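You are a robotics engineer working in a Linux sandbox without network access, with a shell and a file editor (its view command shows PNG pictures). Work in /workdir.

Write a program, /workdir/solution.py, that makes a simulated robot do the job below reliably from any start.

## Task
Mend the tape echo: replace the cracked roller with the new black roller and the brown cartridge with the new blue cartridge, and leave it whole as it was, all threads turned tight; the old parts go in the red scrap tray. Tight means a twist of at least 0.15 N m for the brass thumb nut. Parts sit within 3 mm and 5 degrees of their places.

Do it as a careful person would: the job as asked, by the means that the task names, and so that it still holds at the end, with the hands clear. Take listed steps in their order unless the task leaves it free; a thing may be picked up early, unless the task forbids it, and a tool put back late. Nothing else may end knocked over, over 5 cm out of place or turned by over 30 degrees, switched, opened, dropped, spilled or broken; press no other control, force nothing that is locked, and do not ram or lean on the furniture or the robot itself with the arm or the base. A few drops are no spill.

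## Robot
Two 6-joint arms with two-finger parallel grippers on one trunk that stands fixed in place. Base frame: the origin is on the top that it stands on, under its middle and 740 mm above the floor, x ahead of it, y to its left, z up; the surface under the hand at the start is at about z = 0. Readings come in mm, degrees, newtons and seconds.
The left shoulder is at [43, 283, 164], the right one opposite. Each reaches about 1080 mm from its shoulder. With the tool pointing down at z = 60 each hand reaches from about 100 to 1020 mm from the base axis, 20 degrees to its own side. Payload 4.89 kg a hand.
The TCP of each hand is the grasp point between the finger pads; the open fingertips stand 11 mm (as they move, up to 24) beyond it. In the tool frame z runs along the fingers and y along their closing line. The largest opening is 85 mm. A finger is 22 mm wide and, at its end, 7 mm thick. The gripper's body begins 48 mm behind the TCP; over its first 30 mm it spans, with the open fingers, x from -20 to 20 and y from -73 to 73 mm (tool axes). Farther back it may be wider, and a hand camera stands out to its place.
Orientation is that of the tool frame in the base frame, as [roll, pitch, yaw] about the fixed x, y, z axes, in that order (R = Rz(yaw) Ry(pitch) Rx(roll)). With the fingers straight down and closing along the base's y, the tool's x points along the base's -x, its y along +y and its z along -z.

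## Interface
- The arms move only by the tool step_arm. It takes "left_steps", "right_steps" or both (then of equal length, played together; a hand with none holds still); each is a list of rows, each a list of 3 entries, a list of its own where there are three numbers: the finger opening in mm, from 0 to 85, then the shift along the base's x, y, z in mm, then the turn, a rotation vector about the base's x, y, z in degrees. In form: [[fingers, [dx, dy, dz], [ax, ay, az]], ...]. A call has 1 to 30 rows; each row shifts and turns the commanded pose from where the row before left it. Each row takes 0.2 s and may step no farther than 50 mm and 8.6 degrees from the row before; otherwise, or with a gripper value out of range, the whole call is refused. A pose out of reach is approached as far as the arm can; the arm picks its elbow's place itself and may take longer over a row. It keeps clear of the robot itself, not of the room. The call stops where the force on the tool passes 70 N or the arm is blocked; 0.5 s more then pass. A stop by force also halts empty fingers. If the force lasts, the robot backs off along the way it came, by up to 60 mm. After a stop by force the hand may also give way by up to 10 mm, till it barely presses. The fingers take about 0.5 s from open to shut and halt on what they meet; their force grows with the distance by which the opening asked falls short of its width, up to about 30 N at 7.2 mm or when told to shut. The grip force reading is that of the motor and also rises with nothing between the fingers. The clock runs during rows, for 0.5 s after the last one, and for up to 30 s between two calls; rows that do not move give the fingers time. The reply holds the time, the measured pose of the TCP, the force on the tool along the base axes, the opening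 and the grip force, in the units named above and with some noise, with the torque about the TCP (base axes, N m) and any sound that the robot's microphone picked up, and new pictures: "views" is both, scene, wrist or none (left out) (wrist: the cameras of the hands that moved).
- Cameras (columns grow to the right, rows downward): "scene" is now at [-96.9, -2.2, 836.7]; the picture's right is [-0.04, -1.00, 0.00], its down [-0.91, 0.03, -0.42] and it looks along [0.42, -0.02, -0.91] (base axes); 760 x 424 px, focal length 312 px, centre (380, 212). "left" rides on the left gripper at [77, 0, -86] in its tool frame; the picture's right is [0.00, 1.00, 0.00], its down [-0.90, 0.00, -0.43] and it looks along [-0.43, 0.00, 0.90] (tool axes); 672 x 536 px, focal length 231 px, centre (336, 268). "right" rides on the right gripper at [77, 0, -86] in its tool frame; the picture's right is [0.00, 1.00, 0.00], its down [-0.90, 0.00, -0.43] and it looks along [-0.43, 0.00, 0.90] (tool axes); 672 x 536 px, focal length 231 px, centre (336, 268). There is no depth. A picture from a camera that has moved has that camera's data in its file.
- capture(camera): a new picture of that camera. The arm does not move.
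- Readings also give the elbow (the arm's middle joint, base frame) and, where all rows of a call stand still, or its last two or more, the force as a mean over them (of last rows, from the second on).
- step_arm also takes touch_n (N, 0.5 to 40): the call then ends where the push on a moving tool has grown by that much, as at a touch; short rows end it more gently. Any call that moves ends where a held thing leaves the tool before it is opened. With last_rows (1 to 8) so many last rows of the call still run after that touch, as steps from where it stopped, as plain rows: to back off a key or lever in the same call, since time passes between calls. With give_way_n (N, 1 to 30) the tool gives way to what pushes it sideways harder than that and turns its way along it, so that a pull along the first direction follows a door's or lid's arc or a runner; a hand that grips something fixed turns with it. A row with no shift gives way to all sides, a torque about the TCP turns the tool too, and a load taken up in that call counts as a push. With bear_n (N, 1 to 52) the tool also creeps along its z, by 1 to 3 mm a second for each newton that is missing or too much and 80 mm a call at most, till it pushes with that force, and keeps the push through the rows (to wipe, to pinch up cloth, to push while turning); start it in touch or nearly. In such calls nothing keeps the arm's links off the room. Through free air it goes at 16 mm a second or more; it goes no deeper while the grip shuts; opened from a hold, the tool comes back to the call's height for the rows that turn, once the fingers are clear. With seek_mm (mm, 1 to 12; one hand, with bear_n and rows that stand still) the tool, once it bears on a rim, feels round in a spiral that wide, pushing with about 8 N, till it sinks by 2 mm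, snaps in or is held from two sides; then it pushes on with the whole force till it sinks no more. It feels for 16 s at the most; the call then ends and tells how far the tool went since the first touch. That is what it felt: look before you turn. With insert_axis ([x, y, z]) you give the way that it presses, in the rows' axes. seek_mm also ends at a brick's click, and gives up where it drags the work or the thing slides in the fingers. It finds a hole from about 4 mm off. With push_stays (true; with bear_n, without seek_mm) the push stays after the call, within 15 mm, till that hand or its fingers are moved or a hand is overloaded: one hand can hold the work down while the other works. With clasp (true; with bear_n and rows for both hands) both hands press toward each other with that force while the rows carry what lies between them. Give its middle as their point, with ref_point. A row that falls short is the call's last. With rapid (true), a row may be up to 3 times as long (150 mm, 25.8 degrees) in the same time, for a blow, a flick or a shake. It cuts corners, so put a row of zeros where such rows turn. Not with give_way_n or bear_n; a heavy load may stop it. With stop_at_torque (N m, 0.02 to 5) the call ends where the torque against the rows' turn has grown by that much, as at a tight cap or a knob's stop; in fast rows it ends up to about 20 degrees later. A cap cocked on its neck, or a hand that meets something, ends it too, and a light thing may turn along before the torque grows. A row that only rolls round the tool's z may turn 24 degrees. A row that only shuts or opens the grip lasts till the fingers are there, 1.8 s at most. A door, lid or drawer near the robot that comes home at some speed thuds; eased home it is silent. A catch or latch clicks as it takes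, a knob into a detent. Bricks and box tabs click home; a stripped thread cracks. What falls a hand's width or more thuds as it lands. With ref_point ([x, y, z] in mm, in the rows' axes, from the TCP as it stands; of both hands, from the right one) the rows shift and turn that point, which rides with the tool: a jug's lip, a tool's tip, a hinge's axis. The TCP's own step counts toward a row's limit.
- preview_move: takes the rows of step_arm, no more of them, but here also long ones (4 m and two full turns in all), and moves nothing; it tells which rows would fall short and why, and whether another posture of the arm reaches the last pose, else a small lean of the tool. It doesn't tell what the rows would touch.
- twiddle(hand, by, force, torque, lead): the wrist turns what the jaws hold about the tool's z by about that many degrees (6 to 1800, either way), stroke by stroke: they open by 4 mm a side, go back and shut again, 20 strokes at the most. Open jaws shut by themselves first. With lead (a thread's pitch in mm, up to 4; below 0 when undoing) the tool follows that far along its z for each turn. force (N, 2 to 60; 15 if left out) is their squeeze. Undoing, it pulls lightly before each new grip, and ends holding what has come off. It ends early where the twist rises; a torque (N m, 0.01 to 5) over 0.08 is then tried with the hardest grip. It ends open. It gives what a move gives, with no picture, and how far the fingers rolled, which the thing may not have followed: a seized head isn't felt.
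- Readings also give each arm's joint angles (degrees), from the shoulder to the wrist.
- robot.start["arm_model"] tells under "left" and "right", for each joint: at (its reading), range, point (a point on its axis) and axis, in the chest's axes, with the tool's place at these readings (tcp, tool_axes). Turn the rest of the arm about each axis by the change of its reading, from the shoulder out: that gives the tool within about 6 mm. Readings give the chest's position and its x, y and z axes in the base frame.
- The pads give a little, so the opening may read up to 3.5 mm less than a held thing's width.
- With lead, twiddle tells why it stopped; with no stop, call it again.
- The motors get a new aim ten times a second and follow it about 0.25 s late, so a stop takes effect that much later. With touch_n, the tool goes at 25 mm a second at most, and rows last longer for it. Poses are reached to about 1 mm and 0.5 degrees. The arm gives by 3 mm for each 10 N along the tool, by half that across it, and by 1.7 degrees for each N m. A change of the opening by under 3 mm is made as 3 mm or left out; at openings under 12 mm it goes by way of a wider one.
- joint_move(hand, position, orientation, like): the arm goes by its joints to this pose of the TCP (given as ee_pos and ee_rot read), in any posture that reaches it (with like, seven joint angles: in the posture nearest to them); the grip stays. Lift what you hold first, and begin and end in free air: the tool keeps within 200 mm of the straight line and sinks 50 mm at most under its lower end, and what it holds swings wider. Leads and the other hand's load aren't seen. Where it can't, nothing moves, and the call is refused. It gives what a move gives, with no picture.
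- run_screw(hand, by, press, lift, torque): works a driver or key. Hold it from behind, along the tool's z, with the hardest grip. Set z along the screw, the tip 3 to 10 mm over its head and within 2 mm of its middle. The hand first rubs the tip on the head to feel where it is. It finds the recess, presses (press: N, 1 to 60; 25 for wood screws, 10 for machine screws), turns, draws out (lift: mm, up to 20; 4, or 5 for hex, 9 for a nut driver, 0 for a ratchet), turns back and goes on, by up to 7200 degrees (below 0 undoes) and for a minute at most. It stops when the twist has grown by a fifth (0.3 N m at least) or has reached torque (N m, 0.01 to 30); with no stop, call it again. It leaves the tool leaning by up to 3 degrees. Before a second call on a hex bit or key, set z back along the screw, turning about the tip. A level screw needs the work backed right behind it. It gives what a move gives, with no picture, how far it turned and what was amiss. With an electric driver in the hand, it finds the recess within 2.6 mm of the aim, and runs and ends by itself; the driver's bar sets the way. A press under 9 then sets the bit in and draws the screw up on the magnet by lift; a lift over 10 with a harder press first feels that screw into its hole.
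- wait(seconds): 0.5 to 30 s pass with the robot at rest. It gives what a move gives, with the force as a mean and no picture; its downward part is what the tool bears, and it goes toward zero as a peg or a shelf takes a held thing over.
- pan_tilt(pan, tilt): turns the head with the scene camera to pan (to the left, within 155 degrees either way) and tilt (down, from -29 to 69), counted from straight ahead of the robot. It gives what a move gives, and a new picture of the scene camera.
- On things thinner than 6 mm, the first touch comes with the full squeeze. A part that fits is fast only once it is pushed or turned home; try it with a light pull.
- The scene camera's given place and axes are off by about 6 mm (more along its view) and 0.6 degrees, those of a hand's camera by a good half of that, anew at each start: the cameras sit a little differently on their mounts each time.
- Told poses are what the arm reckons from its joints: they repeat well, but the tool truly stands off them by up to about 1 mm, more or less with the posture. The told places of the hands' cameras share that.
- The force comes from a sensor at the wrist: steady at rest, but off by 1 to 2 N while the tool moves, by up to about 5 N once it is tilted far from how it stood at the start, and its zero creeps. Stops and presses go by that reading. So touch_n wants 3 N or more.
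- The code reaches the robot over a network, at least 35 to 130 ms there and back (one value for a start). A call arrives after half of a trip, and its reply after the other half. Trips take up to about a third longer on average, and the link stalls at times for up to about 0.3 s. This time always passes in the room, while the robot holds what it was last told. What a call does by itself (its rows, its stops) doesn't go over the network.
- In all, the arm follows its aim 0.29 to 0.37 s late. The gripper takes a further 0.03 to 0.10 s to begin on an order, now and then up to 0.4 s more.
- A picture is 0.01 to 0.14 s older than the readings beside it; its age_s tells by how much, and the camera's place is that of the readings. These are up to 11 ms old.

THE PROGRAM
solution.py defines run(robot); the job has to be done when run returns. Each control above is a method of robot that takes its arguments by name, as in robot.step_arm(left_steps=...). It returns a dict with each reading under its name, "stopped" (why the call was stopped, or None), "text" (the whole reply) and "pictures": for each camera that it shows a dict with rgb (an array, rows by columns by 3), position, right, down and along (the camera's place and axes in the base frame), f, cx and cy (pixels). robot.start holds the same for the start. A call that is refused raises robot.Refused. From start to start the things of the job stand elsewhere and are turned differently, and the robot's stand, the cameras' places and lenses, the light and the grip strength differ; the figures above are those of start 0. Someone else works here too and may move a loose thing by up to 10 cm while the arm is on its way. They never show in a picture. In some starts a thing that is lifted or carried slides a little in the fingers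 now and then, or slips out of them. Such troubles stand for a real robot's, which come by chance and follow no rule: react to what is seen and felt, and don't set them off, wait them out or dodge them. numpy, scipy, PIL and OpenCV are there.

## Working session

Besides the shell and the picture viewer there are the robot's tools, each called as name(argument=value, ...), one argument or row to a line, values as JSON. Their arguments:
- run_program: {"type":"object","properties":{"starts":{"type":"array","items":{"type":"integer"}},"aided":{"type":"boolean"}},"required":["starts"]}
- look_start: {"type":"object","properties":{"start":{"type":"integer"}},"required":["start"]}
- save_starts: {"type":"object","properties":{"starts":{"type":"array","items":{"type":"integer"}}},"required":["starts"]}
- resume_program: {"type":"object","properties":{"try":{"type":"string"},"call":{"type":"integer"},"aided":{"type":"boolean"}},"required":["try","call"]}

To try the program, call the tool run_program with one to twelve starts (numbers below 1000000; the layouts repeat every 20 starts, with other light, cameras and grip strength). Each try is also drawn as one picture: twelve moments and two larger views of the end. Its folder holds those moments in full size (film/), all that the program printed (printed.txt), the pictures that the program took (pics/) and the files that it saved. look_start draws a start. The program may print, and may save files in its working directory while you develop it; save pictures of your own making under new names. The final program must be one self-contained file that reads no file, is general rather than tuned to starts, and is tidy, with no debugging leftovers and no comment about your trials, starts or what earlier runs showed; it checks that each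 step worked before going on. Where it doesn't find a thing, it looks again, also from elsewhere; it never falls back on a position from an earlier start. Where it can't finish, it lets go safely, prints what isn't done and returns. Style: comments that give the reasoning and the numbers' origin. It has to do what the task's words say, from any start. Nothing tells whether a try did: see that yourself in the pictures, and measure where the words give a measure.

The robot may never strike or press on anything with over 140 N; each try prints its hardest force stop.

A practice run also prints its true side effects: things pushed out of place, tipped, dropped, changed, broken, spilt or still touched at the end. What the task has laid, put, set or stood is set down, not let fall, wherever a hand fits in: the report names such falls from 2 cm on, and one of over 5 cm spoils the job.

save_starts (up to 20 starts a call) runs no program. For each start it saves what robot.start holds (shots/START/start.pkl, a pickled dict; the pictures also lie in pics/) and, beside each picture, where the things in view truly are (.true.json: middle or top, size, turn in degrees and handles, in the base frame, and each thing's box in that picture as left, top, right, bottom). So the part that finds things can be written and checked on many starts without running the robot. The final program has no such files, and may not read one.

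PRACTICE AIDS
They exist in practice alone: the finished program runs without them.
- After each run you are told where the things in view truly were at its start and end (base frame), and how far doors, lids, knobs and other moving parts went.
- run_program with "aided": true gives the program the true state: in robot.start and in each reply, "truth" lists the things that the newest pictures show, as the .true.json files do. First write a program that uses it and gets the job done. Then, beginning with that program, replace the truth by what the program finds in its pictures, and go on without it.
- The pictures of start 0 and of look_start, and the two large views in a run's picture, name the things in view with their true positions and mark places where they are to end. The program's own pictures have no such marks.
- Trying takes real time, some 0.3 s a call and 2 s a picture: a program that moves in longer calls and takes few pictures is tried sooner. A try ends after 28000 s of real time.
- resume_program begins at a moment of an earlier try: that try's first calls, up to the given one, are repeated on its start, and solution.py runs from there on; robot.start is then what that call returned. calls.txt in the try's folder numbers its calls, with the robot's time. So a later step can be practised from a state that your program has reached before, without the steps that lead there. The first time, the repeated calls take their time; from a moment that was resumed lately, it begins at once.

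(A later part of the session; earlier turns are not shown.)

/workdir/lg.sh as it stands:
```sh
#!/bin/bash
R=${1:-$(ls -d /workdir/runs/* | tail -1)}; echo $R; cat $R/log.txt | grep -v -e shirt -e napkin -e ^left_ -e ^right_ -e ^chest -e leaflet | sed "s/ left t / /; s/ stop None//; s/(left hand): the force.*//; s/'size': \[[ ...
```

run_program(
  starts=[2,5,12,15],
  aided=true,
)

```text
start 2: the program ran to its end; ended at 241 s after 127 calls; force stops 0; side effects: cover nut is still touched; picture: runs/019_start2/film.png
truly, at the start (base frame, mm): green tape echo middle [253.0, 31.0, 65.0], turned -100.0 degrees; new black roller middle [367.0, 203.0, 13.0], turned 81.0 degrees; blue cartridge middle [453.0, 232.0, 18.0], turned -48.0 degrees; cream head cover middle [281.0, 27.0, 107.0], turned -100.0 degrees; brass thumb nut middle [295.0, 111.0, 122.0], turned -100.0 degrees; brass thumb nut middle [266.0, -57.0, 122.0], turned -100.0 degrees; scrap tray top [435.0, -223.0, 4.0], turned -95.0 degrees; green t-shirt middle [616.0, -347.0, 34.0], its own corners (two of the hem, then the upper outer ends) [[547.0, -347.0, 2.0], [604.0, -347.0, 1.0], [644.0, -441.0, 1.0], [557.0, -265.0, 5.0]], the middle of its top edge [707.0, -353.0, 2.0], 21% lying open; spares board middle [403.0, 280.0, 4.0], turned -93.0 degrees; red scrap tray middle [435.0, -223.0, 13.0], turned -95.0 degrees; tape echo leaflet middle [631.0, 32.0, 133.0], turned -90.0 degrees; napkin middle [632.0, 412.0, 18.0], its own corners [[656.0, 521.0, 1.0], [612.0, 439.0, 2.0], [596.0, 280.0, 1.0], [684.0, 389.0, 1.0]], 26% lying open
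truly, at the end (base frame, mm): green tape echo middle [253.0, 31.0, 65.0], turned -100.0 degrees; new black roller middle [367.0, 203.0, 13.0], turned 81.0 degrees; blue cartridge middle [453.0, 232.0, 18.0], turned -48.0 degrees; cream head cover middle [281.0, 27.0, 107.0], turned -100.0 degrees; brass thumb nut middle [295.0, 111.0, 122.0], turned -47.0 degrees; brass thumb nut middle [266.0, -57.0, 122.0], turned -100.0 degrees; scrap tray top [435.0, -223.0, 4.0], turned -95.0 degrees; spares board middle [403.0, 280.0, 4.0], turned -93.0 degrees; tape echo leaflet middle [631.0, 32.0, 133.0], turned -90.0 degrees; red scrap tray middle [435.0, -223.0, 13.0], turned -95.0 degrees

start 5: the program ran to its end; ended at 239 s after 127 calls; force stops 0; side effects: cover nut is still touched; picture: runs/019_start5/film.png
truly, at the start (base frame, mm): green tape echo middle [235.0, -68.0, 65.0], turned -98.0 degrees; new black roller middle [444.0, 103.0, 12.0], turned 172.0 degrees; blue cartridge middle [252.0, 256.0, 10.0], turned -20.0 degrees; cream head cover middle [263.0, -71.0, 107.0], turned -98.0 degrees; brass thumb nut middle [275.0, 13.0, 122.0], turned -98.0 degrees; brass thumb nut middle [251.0, -156.0, 122.0], turned -98.0 degrees; scrap tray top [362.0, -306.0, 4.0], turned -92.0 degrees; green t-shirt middle [616.0, -447.0, 34.0], its own corners (two of the hem, then the upper outer ends) [[547.0, -447.0, 2.0], [604.0, -447.0, 1.0], [644.0, -541.0, 1.0], [557.0, -365.0, 5.0]], the middle of its top edge [707.0, -453.0, 2.0], 21% lying open; tape echo leaflet middle [633.0, -68.0, 133.0], turned -92.0 degrees; spares board middle [432.0, 185.0, 4.0], turned -96.0 degrees; napkin middle [632.0, 312.0, 18.0], its own corners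 [[656.0, 421.0, 1.0], [612.0, 339.0, 2.0], [596.0, 180.0, 1.0], [684.0, 289.0, 1.0]], 26% lying open
truly, at the end (base frame, mm): green tape echo middle [235.0, -68.0, 65.0], turned -98.0 degrees; new black roller middle [444.0, 103.0, 12.0], turned 172.0 degrees; blue cartridge middle [252.0, 256.0, 10.0], turned -20.0 degrees; cream head cover middle [263.0, -72.0, 107.0], turned -98.0 degrees; brass thumb nut middle [275.0, 13.0, 122.0], turned -67.0 degrees; brass thumb nut middle [251.0, -156.0, 122.0], turned -98.0 degrees; scrap tray top [362.0, -306.0, 4.0], turned -92.0 degrees; spares board middle [432.0, 185.0, 4.0], turned -96.0 degrees; red scrap tray middle [362.0, -306.0, 13.0], turned -92.0 degrees; tape echo leaflet middle [633.0, -68.0, 133.0], turned -92.0 degrees

start 12: the program ran to its end; ended at 33 s after 27 calls; force stops 0; side effects: none; picture: runs/019_start12/film.png
truly, at the start (base frame, mm): green tape echo middle [189.0, 36.0, 65.0], turned -77.0 degrees; new black roller middle [215.0, 283.0, 15.0], turned 73.0 degrees; blue cartridge middle [243.0, 353.0, 16.0], turned 75.0 degrees; cream head cover middle [216.0, 42.0, 107.0], turned -77.0 degrees; brass thumb nut middle [197.0, 125.0, 122.0], turned -77.0 degrees; brass thumb nut middle [235.0, -41.0, 122.0], turned -77.0 degrees; scrap tray top [226.0, -229.0, 4.0], turned -108.0 degrees; tape echo leaflet middle [430.0, 30.0, 133.0], turned -90.0 degrees; napkin middle [432.0, 412.0, 18.0], its own corners [[456.0, 521.0, 1.0], [412.0, 439.0, 2.0], [396.0, 280.0, 1.0], [484.0, 389.0, 1.0]], 26% lying open; green t-shirt middle [416.0, -347.0, 34.0], its own corners (two of the hem, then the upper outer ends) [[347.0, -347.0, 2.0], [404.0, -347.0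, 1.0], [445.0, -441.0, 1.0], [357.0, -265.0, 5.0]], the middle of its top edge [507.0, -352.0, 2.0], 21% lying open
truly, at the end (base frame, mm): green tape echo middle [189.0, 36.0, 65.0], turned -77.0 degrees; new black roller middle [215.0, 283.0, 15.0], turned 73.0 degrees; blue cartridge middle [243.0, 353.0, 16.0], turned 75.0 degrees; cream head cover middle [216.0, 42.0, 107.0], turned -77.0 degrees; brass thumb nut middle [197.0, 125.0, 122.0], turned -77.0 degrees; brass thumb nut middle [235.0, -41.0, 122.0], turned -77.0 degrees; spares board middle [174.0, 281.0, 4.0], turned -93.0 degrees; napkin middle [432.0, 412.0, 18.0], its own corners [[456.0, 521.0, 1.0], [412.0, 439.0, 2.0], [396.0, 280.0, 1.0], [484.0, 389.0, 1.0]], 26% lying open; tape echo leaflet middle [430.0, 30.0, 133.0], turned -90.0 degrees

start 15: the program ran to its end; ended at 233 s after 127 calls; force stops 0; side effects: cover nut is still touched; picture: runs/019_start15/film.png
truly, at the start (base frame, mm): green tape echo middle [235.0, -26.0, 65.0], turned -101.0 degrees; new black roller middle [368.0, 160.0, 15.0], turned -45.0 degrees; blue cartridge middle [343.0, 253.0, 18.0], turned -54.0 degrees; cream head cover middle [262.0, -31.0, 107.0], turned -101.0 degrees; brass thumb nut middle [278.0, 53.0, 122.0], turned -101.0 degrees; brass thumb nut middle [247.0, -115.0, 122.0], turned -101.0 degrees; scrap tray top [347.0, -279.0, 4.0], turned -103.0 degrees; tape echo leaflet middle [580.0, -20.0, 133.0], turned -90.0 degrees; green t-shirt middle [566.0, -397.0, 34.0], its own corners (two of the hem, then the upper outer ends) [[497.0, -397.0, 2.0], [554.0, -397.0, 1.0], [595.0, -491.0, 1.0], [507.0, -315.0, 5.0]], the middle of its top edge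 [657.0, -402.0, 2.0], 21% lying open; red scrap tray middle [347.0, -279.0, 13.0], turned -103.0 degrees; spares board middle [377.0, 226.0, 4.0], turned -90.0 degrees
truly, at the end (base frame, mm): green tape echo middle [235.0, -26.0, 65.0], turned -101.0 degrees; new black roller middle [368.0, 160.0, 15.0], turned -45.0 degrees; blue cartridge middle [343.0, 253.0, 18.0], turned -54.0 degrees; cream head cover middle [262.0, -31.0, 107.0], turned -101.0 degrees; brass thumb nut middle [278.0, 53.0, 122.0], turned -64.0 degrees; brass thumb nut middle [247.0, -114.0, 122.0], turned -101.0 degrees; scrap tray top [347.0, -279.0, 4.0], turned -103.0 degrees; spares board middle [377.0, 226.0, 4.0], turned -90.0 degrees; tape echo leaflet middle [580.0, -20.0, 133.0], turned -90.0 degrees; red scrap tray middle [347.0, -279.0, 13.0], turned -103.0 degrees
```

```bash
cd /workdir; ls runs | tail -4; ./lg.sh runs/019_start2 | grep -v -e '^go .*w [0-9.]* 0\.*[0-9]*$' -e j6 -e "nut.*116, 129" | head -70; for r in runs/02[012]*; do ./lg.sh $r | grep -e '>>' -e 'step_arm' -e capture; done
```

```text
019_start12
019_start15
019_start2
019_start5
runs/019_start2
echo {'green tape echo', [253, 31, 65], 'yaw': -100, 'tilt': 0, 'foot_top_z': [0, 130]}
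roll -182.6 77.5 [295.1, 110.8, 163.4] [180, -0.1, -12.8] F [-0.3, -0.1, 0.6] T [0.02, -0.04, 0.01] w 40.3 0.1
stroke 82.9 [294.8, 110.5, 144.2] [179.9, -0.2, -52.3] F [-1, -4.3, 0.1] T [0.06, -0.04, -0.02] w 26 28.5
pull 84.3 [294.8, 110.5, 144.2] [179.9, -0.2, -52.6] F [0.2, -0.7, -6.3] T [-0.03, 0.01, 0.01] w 26 29.4
stroke 92.7 [295.1, 110.2, 145.6] [179.9, -0.2, -52.4] F [-1.6, -3.6, -0.2] T [0.11, -0.12, -0.01] w 25.5 29.3
pull 94.1 [295, 110.2, 145.6] [179.9, -0.2, -52.4] F [-0.3, -5, -6.3] T [0.06, -0.14, -0.02] w 25.5 28.4
stroke 102.4 [294.7, 110.5, 146.9] [-180, -0.1, -52.7] F [-0.1, -0.2, -3] T [0.02, -0.05, -0.01] w 23.9 29
pull 103.8 [294.7, 110.5, 146.9] [-180, -0.1, -52.8] F [0.3, -0.6, -6.6] T [0.04, -0.02, 0.01] w 23.9 28.4
stroke 113.5 [295.1, 110.4, 147.8] [179.8, 0, -52.5] F [0.4, -0.6, -3.6] T [0.03, -0.06, 0] w 23.9 28.5
pull 114.9 [295.1, 110.4, 147.8] [179.8, 0, -52.5] F [0.7, -0.5, -10.4] T [-0.04, -0.05, 0.02] w 23.9 28.6
stroke 124.2 [295.3, 110.3, 149.5] [179.9, -0.2, -52.4] F [-0.2, -4, -1.1] T [0.07, 0.01, -0.02] w 23.9 29.2
pull 125.6 [295.3, 110.3, 149.5] [179.9, -0.3, -52.4] F [0.6, -5.4, -6.7] T [0.03, -0.04, -0.01] w 23.9 28.8
stroke 134.1 [294.9, 110.4, 151.1] [-180, -0.3, -52.4] F [-0.4, -3.7, -1.6] T [-0.04, -0.07, -0.02] w 23.9 28.9
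pull 135.4 [294.9, 110.4, 151.1] [179.9, -0.3, -52.4] F [0.7, -5.4, -7.1] T [0, -0.1, -0.02] w 23.9 29.1
stroke 143.8 [294.9, 110.9, 152.8] [-179.9, 0, -52.4] F [-0.6, -0.5, 0.2] T [0.06, -0.08, 0] w 23.9 28.4
pull 145.2 [294.8, 110.8, 154.6] [-179.9, 0, -52.4] F [-0.6, -1.2, -0.5] T [0.16, -0.08, -0.01] w 23.9 28.5
    T {'green tape echo', [253, 31, 65], 'yaw': -100, 'tilt': 0, 'foot_top_z': [0, 130]}
    T {'brass thumb nut', [295, 111, 130], 'yaw': -31, 'tilt': 0, 'foot_top_z': [123, 136]}
go  147 [294.8, 110.8, 170.4] [-179.9, 0, -52.4] F [-0.5, -0.3, -0.9] T [0.05, -0.07, -0.01] w 23.9 28.2
    T {'brass thumb nut', [295, 111, 146], 'yaw': -31, 'tilt': 0, 'foot_top_z': [139, 152]}
go  148.1 [297.1, 112.4, 170.9] [-179.9, 0, -52.4] F [-0.9, -0.7, -0.8] T [0.1, -0.14, -0.01] w 23.9 28.8
go  150.2 [297.3, 112.1, 161.5] [-179.9, 0, -52.5] F [-0.6, -0.1, 0.1] T [0.05, -0.06, 0.01] w 23.9 29 stop stopped in row 6 
    T {'brass thumb nut', [297, 112, 137], 'yaw': -31, 'tilt': 0, 'foot_top_z': [130, 143]}
seek 155.5 [294.8, 110.6, 152.4] [-179.9, 0, -52.5] F [-0.4, -0.8, 0.8] T [0.11, -0.07, 0] w 23.9 29.3 stop stopped in row 3 (left hand): it sank and bears again, or is held from two sides; the commanded pose
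     >> ['the left tool went since the first touch: [-2.4, -1.6, -9]']
    T {'brass thumb nut', [295, 111, 127], 'yaw': -31, 'tilt': 0, 'foot_top_z': [121, 134]}
in 160.6 [295, 110.5, 151.8] [-179.9, 0, -12.6] F [-0.9, -0.3, 3.2] T [0.09, -0.07, 0.04] w 23.9 28.8
    T {'brass thumb nut', [295, 111, 127], 'yaw': 9, 'tilt': 0, 'foot_top_z': [120, 133]}
in 169.6 [294.6, 110.6, 150.1] [-179.9, 0.1, -12.7] F [-1.2, 0.3, 2.2] T [0.04, -0.05, 0.02] w 23.9 29.2
    T {'brass thumb nut', [295, 111, 126], 'yaw': 56, 'tilt': 0, 'foot_top_z': [119, 132]}
in 178.5 [294.6, 110.4, 148.8] [-179.7, 0, -12.6] F [-1.3, -0.2, 2.5] T [0.09, -0.09, 0.04] w 23.9 28.9
    T {'brass thumb nut', [295, 111, 125], 'yaw': 100, 'tilt': 0, 'foot_top_z': [119, 132]}
in 186.6 [295.2, 110.3, 147.5] [-179.8, 0.2, -12.6] F [-0.6, -0.3, 2.7] T [0.07, -0.08, 0.03] w 23.9 28.3
    T {'brass thumb nut', [295, 111, 124], 'yaw': 145, 'tilt': 0, 'foot_top_z': [118, 131]}
in 196 [294.9, 110.6, 146.4] [-179.9, 0.1, -12.8] F [-1, -0.2, 2.8] T [0.11, -0.06, 0.03] w 23.9 28
    T {'brass thumb nut', [295, 111, 124], 'yaw': -170, 'tilt': 0, 'foot_top_z': [117, 130]}
in 204.8 [294.9, 110.7, 144.5] [-179.7, 0, -12.4] F [-0.6, -0.5, 0.2] T [0.05, -0.07, 0.03] w 23.9 28.1
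    T {'brass thumb nut', [295, 111, 123], 'yaw': -124, 'tilt': 0, 'foot_top_z': [117, 130]}
in 213.5 [294.9, 110.6, 143.8] [-179.9, 0, 33.5] F [-1.3, 0.5, 1] T [-0.08, -0.12, -0.15] w 23.9 28.9 stop stopped in row 14 (left hand): the torque grew by the amount asked; the commanded pose is now the me
wait 214.8 [294.9, 110.6, 143.8] [-179.9, 0.1, 34.2] F [-2.1, 0.7, 0.8] T [-0.05, -0.23, -0.03] w 23.9 29.1
hand  216.4 [294.9, 110.5, 143.7] [-179.9, 0.1, 34.2] F [-0.9, -0.6, -0.4] T [0.08, -0.12, 0] w 36.4 0.1
roll 213.2 219.4 [295, 110.5, 143.6] [179.9, 0.2, -112.7] F [-0.9, -0.4, -0.3] T [0.06, -0.12, -0.01] w 36.4 0.1
hand  221 [294.8, 110.5, 143.6] [179.9, 0.2, -112.7] F [-2.6, 0.8, 2] T [0.02, -0.1, 0.04] w 25.5 28.6
twist 222.4 [294.8, 110.5, 143.6] [179.9, 0.2, -115.4] F [-1.5, 0.2, 1.2] T [0.09, 0.03, 0.15] w 25.5 28.5
twist 223.8 [294.8, 110.5, 143.6] [179.8, 0.2, -118.3] F [-1.7, -0.1, 0.3] T [-0.02, -0.2, 0.13] w 25.5 29
twist 225.2 [294.8, 110.5, 143.6] [179.8, 0.2, -121.1] F [-0.1, -0.9, -0.1] T [0.16, 0.06, 0.22] w 25.5 28.7
twist 226.6 [294.8, 110.5, 143.6] [179.8, 0.2, -124.3] F [0.1, -1.7, -0.1] T [0.15, -0.1, 0.21] w 25.5 28.6
twist 227.9 [294.9, 110.6, 143.6] [179.8, 0.2, -127.1] F [-1.8, 0.8, 0.7] T [-0.01, -0.11, 0.24] w 25.5 29.2
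twist 229.3 [295, 110.7, 143.6] [179.8, 0.2, -130.3] F [0.4, -1, -0.7] T [0.06, -0.1, 0.16] w 25.5 28.9
twist 230.7 [295, 110.8, 143.6] [180, -0.2, -133.1] F [-1.3, 0.5, 0.5] T [-0.01, -0.13, 0.16] w 26 28.4
twist 232.1 [295, 110.8, 143.6] [-180, -0.2, -136.2] F [0.7, -1, -0.4] T [0.03, -0.1, 0.14] w 26 28.4
twist 233.6 [295.1, 110.8, 143.5] [180, -0.2, -139.2] F [-0.2, -0.5, -0.3] T [-0.01, -0.16, 0.08] w 26 29.5
twist 234.9 [295.1, 110.8, 143.5] [-180, -0.2, -142.4] F [-1.5, 0.4, 1] T [0.03, -0.1, 0.11] w 25.5 28.9
twist 236.3 [295.1, 110.8, 143.5] [180, -0.2, -145.5] F [-1.3, 0.2, -0.2] T [-0.03, -0.17, 0.05] w 25.5 28.9
twist 237.7 [295.1, 110.8, 143.5] [-180, -0.2, -148.7] F [-1.5, 0.5, 1.1] T [0.03, -0.07, 0] w 25.2 29.3
twist 239.1 [295.1, 110.7, 143.5] [-180, -0.2, -151.6] F [-0.6, -0.2, -0.2] T [-0.03, -0.19, -0.04] w 25.2 28.2
twist 240.5 [295.1, 110.7, 143.5] [-180, -0.2, -154.7] F [-1.1, -0.5, -0.6] T [0.06, -0.16, -0.08] w 24.7 29
    T {'green tape echo', [253, 31, 65], 'yaw': -100, 'tilt': 0, 'foot_top_z': [0, 130]}
127 240.6 s capture
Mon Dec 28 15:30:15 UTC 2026cat: 'runs/02[012]*/log.txt': No such file or directory
tail: cannot open 'runs/02[012]*/calls.txt' for reading: No such file or directory
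```

```bash
cd /workdir; ls; ls runs; cat lib0.py; cat mk.sh lg.sh; cat v/all.txt
```

```text
e1.py
e10.py
e11.py
e2.py
e3.py
e4.py
e5.py
e6.py
e7.py
e8.py
e9.py
lg.sh
lib0.py
mk.sh
mont.py
pics
runs
shots
solution.py
start0
v
002_start0
003_start0
004_start0
005_start0
006_start0
007_start0
008_start0
009_start0
010_start0
011_start0
012_start0
013_start0
014_start0
015_start0
016_start0
017_start0
018_start0
019_start12
019_start15
019_start2
019_start5
import numpy as np, cv2, json, pickle
from scipy.spatial.transform import Rotation as Rot

_log=open('log.txt','w')
_print=print
def print(*a): _print(*a,file=_log,flush=True)

def down(yaw=0., pitch=0.):
    """tool down; yaw about base z, 0 = camera toward the robot; pitch>0 swings fingers forward"""
    return Rot.from_euler('z', yaw, degrees=True) * Rot.from_euler('y', -pitch, degrees=True) * Rot.from_euler('xyz', [180, 0, 180], degrees=True)

class B:
    def __init__(s, robot):
        s.r = robot; s.last = robot.start
        s.grip = {h: 0 if robot.start[h+'_grasp_force']>5 else min(85, robot.start[h+'_width']) for h in ('left','right')}
        s.tr = robot.start.get('truth'); s.cmd={}; s.sync('left'); s.sync('right')
    def sync(s,h): s.cmd[h]=(s.pos(h), s.rot(h))
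    def pos(s, h): return np.array(s.last[h+'_ee_pos'], float)
    def rot(s, h): return Rot.from_euler('xyz', s.last[h+'_ee_rot'], degrees=True)
    def show(s, h, tag=''):
        l = s.last
        print(tag, h, 't', l['time_s'], l[h+'_ee_pos'], l[h+'_ee_rot'], 'F', l[h+'_contact_force'], 'T', l[h+'_wrist_torque'], 'w', l[h+'_width'], l[h+'_grasp_force'], 'stop', str(l['stopped'])[:100])
        extra = [x for x in l['text'].split('\n') if not x.startswith(('left_','right_','time_s','chest','head pan','left joints','right joints','stopped in'))]
        if extra: print('     >>', extra)
    def step(s, h, rows, **k):
        s.last = s.r.step_arm(**{h+'_steps': rows}, **k)
        p,R=s.cmd[h]
        for r in rows: p=p+np.array(r[1]); R=Rot.from_rotvec(r[2],degrees=True)*R
        s.cmd[h]=(p,R)
        if 'out of reach' in s.last['text']: s.show(h); raise SystemExit
        if s.last['stopped'] or 'bear_n' in k or 'give_way_n' in k: s.sync(h)
        return s.last
    def go(s, h, p=None, R=None, g=None, v=45., tag='', still=0, **k):
        if g is not None: s.grip[h] = g
        d = np.zeros(3) if p is None else np.array(p, float) - s.cmd[h][0]
        a = np.zeros(3) if R is None else (R * s.cmd[h][1].inv()).as_rotvec(degrees=True)
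        n = int(max(1, np.ceil(np.linalg.norm(d)/v), np.ceil(np.linalg.norm(a)/8.)))
        rows = [[s.grip[h], (d/n).tolist(), (a/n).tolist()]]*n + [[s.grip[h],[0,0,0],[0,0,0]]]*still
        while rows:
            s.step(h, rows[:30], **k); rows = rows[30:]
            if s.last['stopped']: break
        s.show(h, 'go '+tag)
    def rel(s, h, d, **k): s.go(h, s.cmd[h][0]+np.array(d, float), **k)
    def hand(s, h, g, tag=''):
        s.grip[h] = g; s.step(h, [[g,[0,0,0],[0,0,0]]]*3); s.show(h, 'hand '+tag)
    def snap(s, cam, name):
        r = s.r.capture(camera=cam); s.tr = r.get('truth')
        p = r['pictures'][cam]
        pickle.dump(dict(pic=p, read={k: v for k, v in s.last.items() if k != 'pictures'}, truth=r.get('truth')), open(name+'.pkl', 'wb'))
        cv2.imwrite(name+'.png', p['rgb'][..., ::-1])
        return r
    def truth(s, name):
        return [t for t in (s.tr or []) if name in t['name']]

    def tw(s, h, **k):
        s.last = s.r.twiddle(hand=h, **k); s.grip[h] = 0 if s.last[h+'_grasp_force']>5 else min(85, s.last[h+'_width']); s.sync(h); s.show(h, 'twiddle %s' % k)
    def pt(s, *names):
        for t in (s.tr or []):
            if any(n in t['name'] for n in names): print('    T', t)
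    def play(s,h,amp=2.5,tag=''):
        p0=s.cmd[h][0].copy()
        for ax in (np.array([.9945,-.1045,0]),np.array([.1045,.9945,0])):
            o=[]
            for sg in (1,-1):
                d=p0+sg*amp*ax-s.cmd[h][0]
                s.step(h,[[s.grip[h],(d/4).tolist(),[0,0,0]]]*4+[[s.grip[h],[0,0,0],[0,0,0]]]*2)
                o.append((round(float((s.pos(h)-p0)@ax),2), round(float(np.array(s.last[h+'_contact_force'])@ax),1)))
            print('   play',tag,o)
        s.go(h,p0,v=1,still=1)
    def roll(s,h,deg,dz=0,step=20,**k):
        n=int(np.ceil(abs(deg)/step)); 
        s.step(h,[[s.grip[h],[0,0,dz/n],[0,0,deg/n]]]*n,**k); s.show(h,'roll %s'%deg); print('     j6',s.last[h+'_joint angles'][-1], s.last.get(h+" joints allow a turn about the tool's z of"))

    def fetch(s,h,name,z,g,near=None,yaw=None):
        for i in range(4):
            s.snap(h,'f'); ts=s.truth(name)
            if not ts: s.snap('scene','f'); ts=s.truth(name)
            t=min(ts,key=lambda t:t['centre'][2]); c=np.array(t['centre'])
            if np.linalg.norm((c-s.pos(h))[:2])<2 and i: break
            s.go(h,[c[0],c[1],max(s.pos(h)[2],z+40)],down(t['yaw']+90 if yaw is None else yaw),g=g); s.go(h,[c[0],c[1],z+40])
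        s.go(h,[c[0],c[1],z],v=20,still=1); s.hand(h,0)
        if s.last[h+'_width']<5: raise SystemExit
#!/bin/bash
cat /workdir/lib0.py "$1" > /workdir/solution.py
#!/bin/bash
R=${1:-$(ls -d /workdir/runs/* | tail -1)}; echo $R; cat $R/log.txt | grep -v -e shirt -e napkin -e ^left_ -e ^right_ -e ^chest -e leaflet | sed "s/ left t / /; s/ stop None//; s/(left hand): the force.*//; s/'size': \[[^]]*\], //; s/'name': //; s/'centre': //; s/\.0\b//g"; tail -1 $R/calls.txt; date
== 0 [512.0, 228.9, 379.2] [180.0, 0.0, 179.9] [541.6, -144.7, 317.6] [179.9, 0.0, 179.9] [-2.1, 65.0] [-96.9  -2.2 836.7] 312.4 231.0 231.0 [0.0, 0.0, 164.1] [60.0, 420.0, 0.0] [60.0, -420.0, 0.0]
    board [347, 288, 4] -97.0 | cartridge [300, 354, 17] -74.0 t11| echo [259, 18, 65] -96.0 | leaflet [580, 30, 133] -90.0 | napkin [582, 412, 18]  | roller [379, 260, 15] -101.0 | t-shirt [566, -347, 34]  | tray [314, -225, 13] -99.0 
== 1 [557.2, 66.5, 385.3] [180.0, 0.0, 180.0] [576.8, -444.1, 322.0] [180.0, 0.1, -180.0] [-4.3, 64.5] [-96.2  -4.8 837.3] 337.1 231.0 231.0 [-0.0, -0.2, 163.9] [60.0, 420.0, 0.0] [60.0, -420.0, 0.0]
    cartridge [316, 256, 18] -9.0 | echo [268, -62, 65] -102.0 | leaflet [530, -70, 133] -90.0 | napkin [532, 312, 18]  | roller [335, 162, 15] 32.0 | t-shirt [516, -447, 34]  
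== 2 [492.9, 268.1, 391.7] [-180.0, 0.0, 180.0] [547.5, -280.9, 393.7] [-180.0, 0.0, 179.9] [-11.2, 63.3] [-95.8 -12.6 838.6] 296.1 231.0 231.0 [-0.2, 0.1, 164.0] [60.0, 420.0, 0.0] [60.0, -420.0, 0.0]
    board [403, 280, 4] -93.0 | cartridge [453, 232, 18] -48.0 t12| echo [253, 31, 65] -100.0 | leaflet [631, 32, 133] -90.0 | napkin [632, 412, 18]  | roller [367, 203, 13] 81.0 t39| t-shirt [616, -347, 34]  | tray [435, -223, 13] -95.0 
== 3 [501.9, 250.8, 370.0] [-180.0, -0.1, -180.0] [574.2, -260.0, 373.1] [-179.9, 0.0, 179.9] [-17.4, 56.3] [-89.5 -22.2 847.1] 304.7 231.0 231.0 [0.1, 0.1, 163.8] [60.0, 420.0, 0.0] [60.0, -420.0, 0.0]
    board [351, 285, 4] -86.0 | cartridge [322, 325, 18] -105.0 | echo [286, 31, 65] -93.0 | leaflet [585, 51, 133] -90.0 | napkin [582, 412, 18]  | roller [402, 259, 15] 96.0 | t-shirt [566, -347, 34]  | tray [323, -228, 13] -117.0 
== 4 [531.7, 177.5, 358.8] [-179.9, 0.0, 179.9] [528.0, -311.5, 333.5] [-180.0, 0.0, -180.0] [6.8, 67.6] [-100.8    7.1  833.9] 323.1 231.0 231.0 [-0.0, -0.1, 163.8] [60.0, 420.0, 0.0] [60.0, -420.0, 0.0]
    board [345, 232, 4] -87.0 | cartridge [331, 314, 17] -102.0 t13| echo [208, -31, 65] -79.0 | leaflet [580, -20, 133] -90.0 | napkin [582, 362, 18]  | roller [331, 163, 15] -176.0 | t-shirt [566, -397, 34]  | tray [331, -275, 13] -90.0 
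== 5 [465.4, 94.1, 370.0] [-180.0, 0.0, 179.9] [589.5, -508.3, 338.0] [180.0, 0.0, 179.9] [-16.0, 65.9] [-100.4  -17.   835.8] 253.0 231.0 231.0 [-0.0, 0.2, 164.0] [60.0, 420.0, 0.0] [60.0, -420.0, 0.0]
    board [432, 185, 4] -96.0 | cartridge [252, 256, 10] -20.0 | echo [235, -68, 65] -98.0 | leaflet [633, -68, 133] -92.0 | napkin [632, 312, 18]  | roller [444, 103, 12] 172.0 t32| t-shirt [616, -447, 34]  
== 6 [388.6, -17.3, 362.4] [-180.0, 0.1, 179.9] [506.9, -391.2, 320.2] [-179.9, 0.0, 179.9] [-9.7, 62.2] [-94.2 -11.3 839.8] 331.1 231.0 231.0 [-0.1, -0.1, 164.2] [60.0, 420.0, 0.0] [60.0, -420.0, 0.0]
    board [331, 187, 4] -93.0 | cartridge [350, 256, 18] 15.0 | echo [184, -76, 65] -97.0 | leaflet [533, -65, 133] -90.0 | roller [276, 169, 13] 20.0 t42| t-shirt [516, -447, 34]  | tray [307, -326, 13] -78.0 
== 7 [546.9, 125.1, 354.3] [-179.9, 0.0, -180.0] [567.7, -373.2, 313.9] [-179.8, 0.0, 180.0] [-11.7, 63.5] [-96.3 -13.2 838.3] 329.3 231.0 231.0 [0.1, -0.0, 163.9] [60.0, 420.0, 0.0] [60.0, -420.0, 0.0]
    board [415, 186, 4] -93.0 | cartridge [422, 255, 18] -59.0 | echo [266, -68, 65] -95.0 | leaflet [630, -77, 133] -90.0 | napkin [632, 312, 18]  | roller [366, 185, 15] -91.0 | t-shirt [616, -447, 34]  | tray [400, -330, 13] -79.0 
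== 8 [466.0, 90.0, 369.9] [179.9, -0.1, 179.9] [558.6, -380.5, 318.0] [-179.9, 0.1, -180.0] [-7.0, 63.4] [-95.3  -7.9 838.5] 327.3 231.0 231.0 [-0.2, -0.2, 164.1] [60.0, 420.0, 0.0] [60.0, -420.0, 0.0]
    board [400, 180, 4] -90.0 | cartridge [443, 242, 18] 14.0 | echo [225, -59, 65] -99.0 | leaflet [631, -75, 133] -92.0 | napkin [632, 312, 18]  | roller [364, 161, 15] 144.0 | t-shirt [616, -447, 34]  | tray [400, -321, 13] -112.0 
== 9 [473.6, 34.6, 390.5] [180.0, 0.0, 180.0] [591.8, -389.8, 359.9] [-179.9, 0.1, 179.8] [-5.2, 59.8] [-90.4  -6.3 842.8] 306.6 231.0 231.0 [-0.3, -0.3, 164.0] [60.0, 420.0, 0.0] [60.0, -420.0, 0.0]
    board [370, 177, 4] -96.0 | cartridge [393, 232, 18] 169.0 | echo [242, -60, 65] -88.0 | leaflet [633, -78, 133] -91.0 | roller [408, 124, 15] -78.0 | t-shirt [616, -447, 34]  | tray [380, -320, 13] -105.0 
== 10 [560.8, 20.5, 325.2] [180.0, 0.0, -180.0] [485.7, -497.4, 351.6] [179.9, 0.0, 179.9] [-5.4, 60.7] [-91.4  -6.5 841.4] 330.5 231.0 231.0 [-0.1, -0.1, 164.1] [60.0, 420.0, 0.0] [60.0, -420.0, 0.0]
    board [296, 183, 4] -81.0 | cartridge [312, 245, 18] 133.0 | echo [178, -78, 65] -82.0 | leaflet [530, -70, 133] -90.0 | napkin [532, 312, 18]  | roller [272, 168, 15] 73.0 | t-shirt [516, -447, 34]  | tray [326, -326, 13] -102.0 
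== 11 [462.8, 316.9, 420.5] [-180.0, 0.0, 180.0] [456.8, -129.3, 414.7] [180.0, 0.0, 179.9] [2.7, 64.8] [-96.7   3.1 836.9] 283.2 231.0 231.0 [0.1, -0.1, 164.2] [60.0, 420.0, 0.0] [60.0, -420.0, 0.0]
    board [309, 290, 4] -86.0 | cartridge [260, 340, 18] 73.0 | echo [178, 37, 65] -78.0 | leaflet [530, 0, 133] -88.0 | napkin [532, 412, 18]  | roller [355, 310, 15] -171.0 | t-shirt [516, -347, 34]  | tray [294, -219, 13] -96.0 
== 12 [564.9, 307.4, 364.3] [-180.0, 0.1, 180.0] [466.2, -92.3, 371.1] [-180.0, 0.1, 180.0] [-3.4, 69.2] [-102.7   -3.4  832.3] 284.7 231.0 231.0 [-0.1, -0.1, 164.1] [60.0, 420.0, 0.0] [60.0, -420.0, 0.0]
    cartridge [243, 353, 16] 75.0 t9| echo [189, 36, 65] -77.0 | leaflet [430, 30, 133] -90.0 | napkin [432, 412, 18]  | roller [215, 283, 15] 73.0 | t-shirt [416, -347, 34]  
== 13 [463.8, 101.5, 362.9] [-180.0, 0.0, -180.0] [591.2, -264.0, 320.6] [180.0, 0.0, -180.0] [-3.6, 62.8] [-94.1  -4.2 839.2] 282.9 231.0 231.0 [0.0, -0.1, 163.9] [60.0, 420.0, 0.0] [60.0, -420.0, 0.0]
    board [300, 230, 4] -90.0 | cartridge [356, 171, 17] 103.0 t11| echo [199, -3, 65] -87.0 | leaflet [536, -46, 133] -91.0 | napkin [532, 362, 18]  | roller [254, 168, 15] -36.0 | t-shirt [516, -397, 34]  | tray [343, -252, 13] -87.0 
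== 14 [447.9, 158.1, 414.2] [-180.0, 0.0, 180.0] [515.9, -219.5, 405.8] [180.0, 0.1, 180.0] [-9.9, 66.3] [-99.6 -10.5 835.3] 314.9 231.0 231.0 [0.1, -0.1, 163.9] [60.0, 420.0, 0.0] [60.0, -420.0, 0.0]
    cartridge [202, 284, 18] 34.0 | echo [249, -13, 65] -95.0 | leaflet [480, -20, 133] -90.0 | napkin [482, 362, 18]  | roller [250, 185, 15] -90.0 | t-shirt [466, -397, 34]  
== 15 [465.2, 95.9, 413.3] [180.0, 0.0, 180.0] [494.7, -372.8, 400.0] [-180.0, 0.0, -180.0] [-3.7, 66.4] [-98.9  -4.  835.2] 291.4 231.0 231.0 [0.1, -0.1, 164.0] [60.0, 420.0, 0.0] [60.0, -420.0, 0.0]
    board [377, 226, 4] -90.0 | cartridge [343, 253, 18] -54.0 | echo [235, -26, 65] -101.0 | leaflet [580, -20, 133] -90.0 | roller [368, 160, 15] -45.0 | t-shirt [566, -397, 34]  | tray [347, -279, 13] -103.0 
== 16 [561.1, 380.1, 345.2] [-179.9, 0.0, 179.9] [534.8, -168.5, 320.3] [179.9, 0.0, 179.9] [-5.3, 69.9] [-103.9   -5.2  831.6] 327.0 231.0 231.0 [0.0, 0.0, 164.0] [60.0, 420.0, 0.0] [60.0, -420.0, 0.0]
    cartridge [215, 355, 18] -16.0 | echo [183, 46, 65] -88.0 | leaflet [435, 0, 133] -89.0 | napkin [432, 412, 18]  | roller [194, 260, 15] -3.0 | t-shirt [416, -347, 34]  | tray [222, -210, 13] -101.0 
== 17 [500.6, 425.2, 313.4] [-180.0, 0.0, 179.9] [471.0, -56.5, 415.4] [180.0, 0.0, 180.0] [0.9, 66.2] [-98.4   1.  835.4] 318.0 231.0 231.0 [-0.1, -0.1, 164.0] [60.0, 420.0, 0.0] [60.0, -420.0, 0.0]
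    board [244, 328, 4] -87.0 | cartridge [262, 357, 18] -102.0 | echo [233, 85, 65] -84.0 | leaflet [482, 68, 133] -90.0 | napkin [482, 462, 18]  | roller [301, 282, 13] -121.0 t40
== 18 [549.5, 110.4, 316.3] [-180.0, -0.1, -180.0] [553.7, -497.1, 410.3] [180.0, 0.0, -180.0] [-4.5, 67.0] [-99.7  -4.8 834.6] 280.1 231.0 231.0 [0.0, 0.0, 163.9] [60.0, 420.0, 0.0] [60.0, -420.0, 0.0]
    board [318, 179, 4] -94.0 | cartridge [312, 230, 18] -74.0 | echo [195, -53, 65] -91.0 | leaflet [532, -110, 133] -91.0 | napkin [532, 312, 18]  | roller [300, 125, 15] 27.0 | t-shirt [516, -447, 34]  
== 19 [548.2, 118.2, 340.2] [180.0, 0.0, -180.0] [549.4, -477.1, 372.3] [179.9, 0.0, 180.0] [-2.7, 64.4] [-96.1  -3.1 837.4] 259.4 231.0 231.0 [0.0, 0.1, 163.9] [60.0, 420.0, 0.0] [60.0, -420.0, 0.0]
    board [413, 178, 4] -77.0 | cartridge [388, 223, 18] 86.0 | echo [242, -67, 65] -91.0 | leaflet [630, -70, 133] -90.0 | napkin [632, 312, 18]  | roller [418, 112, 15] -5.0 | t-shirt [616, -447, 34]  | tray [392, -314, 13] -81.0 
```

```bash
cd /workdir; cat e11.py; ./lg.sh runs/019_start12 | cut -c1-260 | tail -40
```

```text
import time
def run(robot):
    b = B(robot); L='left'; Rr='right'
    t=b.truth('green tape')[0]; c=np.array(t['centre'][:2]+[0.]); psi=t['yaw']+90
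    E=Rot.from_euler('z',psi,degrees=True)
    def P(u,v,z): return c+E.apply([u,v,z])
    print('echo',t)
    def j6(h): return b.last[h+'_joint angles'][-1]
    park={L:[430,330,560],Rr:[430,-330,560]}
    b.go(Rr,[b.pos(Rr)[0],b.pos(Rr)[1],450]); b.go(Rr,park[Rr]); b.go(L,[b.pos(L)[0],b.pos(L)[1],450]); b.go(L,park[L]); b.snap('scene','s_scene')
    for h,sg in ((Rr,-1),(L,1)):
        b.snap(h,'s_%s0'%h)
        b.go(h,[c[0]+130,sg*450,330],down(0)); b.snap(h,'s_%s1'%h)
        b.go(h,[c[0]+130,c[1]+sg*200,330],down(0)); b.snap(h,'s_%s2'%h)
        for i,(p,y,pt) in enumerate([(P(50,0,240),0,0),(P(20,0,230),45,0),(P(10,30,210),90,0),(P(20,0,180),0,0),(P(10,-30,210),-90,0),(P(-10,0,200),0,20),(P(80,0,200),0,-20)]):
            b.go(h,p,down(psi+y,pt),still=1); b.snap(h,'cal_%s%d'%(h,i))
        b.go(h,P(50,0,300),down(0))
        if h==Rr:
            for n in ('black','blue'):
                ts=b.truth(n) or [x for x in robot.start['truth'] if n in x['name']]
                p=np.array(ts[0]['centre'])
                if np.hypot(p[0]-60,p[1]+420)<800 :
                    b.go(h,[p[0],p[1],250]); b.go(h,[p[0],p[1],150]); b.snap(h,n+'0');b.go(h,[p[0],p[1],250])
            b.go(h,P(50,0,300),down(0))
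            b.go(h,park[h],down(0))
    # own strokes
    n=P(28,85,142.5)
    b.go(L,n+[0,0,40],down(psi),g=40); b.rel(L,[0,0,-20]); b.snap(L,'nut0'); 
    b.roll(L,-160-j6(L)); b.go(L,n,still=1)
    for k in range(10):
        g=b.grip[L]=0
        b.step(L,[[0,[0,0,0],[0,0,0]]]+[[0,[0,0,.05],[0,0,320/14]]]*14+[[0,[0,0,0],[0,0,0]]]); b.show(L,'stroke')
        b.step(L,[[0,[0,0,2],[0,0,0]]]+[[0,[0,0,0],[0,0,0]]]*2); b.show(L,'pull')
        if b.last['left_contact_force'][2]>-2.5: break
        b.step(L,[[0,[0,0,-2],[0,0,0]],[36,[0,0,0],[0,0,0]]]+[[36,[0,0,0],[0,0,-320/14]]]*14)
    b.snap(L,'nut1'); b.pt('nut','green tape')
    b.rel(L,[0,0,16],v=4); b.snap(L,'nut2'); b.pt('nut')
    if b.last['left_width']<5: return
    b.rel(L,[1.5,1,0]); b.rel(L,[0,0,-12],v=2,touch_n=4); b.snap(L,'nut3'); b.pt('nut')
    b.step(L,[[0,[0,0,0],[0,0,0]]]*3,bear_n=6,seek_mm=4); b.show(L,'seek'); b.snap(L,'nut4'); b.pt('nut')
    for k in range(10):
        b.grip[L]=0
        b.step(L,[[0,[0,0,0],[0,0,0]]]+[[0,[0,0,-.05],[0,0,-320/14]]]*14,stop_at_torque=0.1); b.show(L,'in'); st=b.last['stopped']
        b.snap(L,'nut5'); b.pt('nut')
        if st: break
        b.step(L,[[36,[0,0,0],[0,0,0]]]+[[36,[0,0,0],[0,0,320/14]]]*14)
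    b.last=robot.wait(seconds=0.5); b.show(L,'wait')
    b.hand(L,36); b.roll(L,100-j6(L)); b.hand(L,0)
    for k in range(14):
        b.step(L,[[0,[0,0,0],[0,0,-3]]]+[[0,[0,0,0],[0,0,0]]]*2); b.show(L,'twist')
    b.snap(L,'nut6'); b.pt('nut','green tape')
runs/019_start12
echo {'green tape echo', [189, 36, 65], 'yaw': -77, 'tilt': 0, 'foot_top_z': [0, 130]}
go  right t 1.1 [465.9, -92.5, 449.9] [179.9, 0.1, 180] F [-0.3, 1.5, -0.4] T [-0.2, -0.03, 0] w 85.2 0
go  right t 3 [429.8, -329.7, 559.6] [179.8, 0.1, -180] F [-0.2, 1, -0.6] T [-0.15, -0.02, 0] w 85.2 0.1
go  4.1 [564.7, 307.4, 449.7] [-180, 0.2, 180] F [-0.3, 0, 0.2] T [0, -0.05, 0] w 85.2 0
go  5.6 [429.7, 330.2, 560.1] [-179.9, 0.3, -180] F [-0.6, -0.2, 0] T [0.04, -0.06, 0.01] w 85.2 0
go  right t 7.8 [319, -449.5, 329.8] [179.9, 0.1, -180] F [-0.5, 1, 0.3] T [-0.16, -0.07, 0.01] w 85.2 0.1
go  right t 10 [318.4, -163.4, 328.9] [-179.8, 0.1, -180] F [0, 0.6, -0.4] T [-0.08, -0.01, 0] w 85.2 0
go  right t 12.2 [237.7, 48.1, 239.6] [-179.9, -0.1, -166.9] F [0.2, 0.4, -0.8] T [-0.05, 0.02, 0.01] w 85.2 0
go  right t 14.3 [208.5, 40.9, 229] [-179.9, 0, -122.1] F [0.3, 0.9, 0.1] T [-0.13, 0.03, 0.01] w 85.2 0.1
go  right t 16.5 [192.2, 68, 209.7] [-179.9, 0.1, -77] F [0.1, 0.8, -0.2] T [-0.12, 0, 0] w 85.2 0
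go  right t 19.9 [208.7, 42, 179.7] [179.9, -0.1, -166.9] F [-0.3, 1.3, 0.1] T [-0.19, -0.04, 0.01] w 85.2 0
go  right t 23.2 [206.7, 10.4, 209.8] [179.9, -0.2, 102.9] F [0.4, 0.6, -0.5] T [-0.08, 0.06, -0.02] w 85.2 0
go  right t 26.6 [180.2, 35.4, 199.4] [179.9, 20, -167.1] F [-0.3, 0.7, -0.3] T [-0.12, -0.06, -0.04] w 85.2 0
go  right t 28.8 [267.8, 56.1, 200.1] [179.8, -20, -166.9] F [-0.7, 0.4, -0.4] T [-0.01, -0.06, 0.04] w 85.2 0.2
go  right t 30.1 [238.8, 49.6, 300.4] [179.8, -0.1, 179.8] F [-0.4, 0.3, 0] T [-0.02, -0.06, 0] w 85.2 0
go  right t 32 [215.3, 285.5, 249.7] [-179.9, -0.1, 179.9] F [-0.7, 0.2, -0.1] T [-0.02, -0.11, 0.02] w 85.2 0.1
 right t 33.3 [215.5, 285.8, 183.2] [179.9, -0.2, 179.9] F [0.6, 1.2, 0.2] T [-0.18, 0.07, 0] w 85.2 0.1
     >> ['right hand out of reach, approached as far as the arm can: row 3 (row 3: the arm would meet the other arm; short by 33 mm and 0 degrees)']
27 33.3 s step_arm
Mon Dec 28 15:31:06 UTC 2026
```

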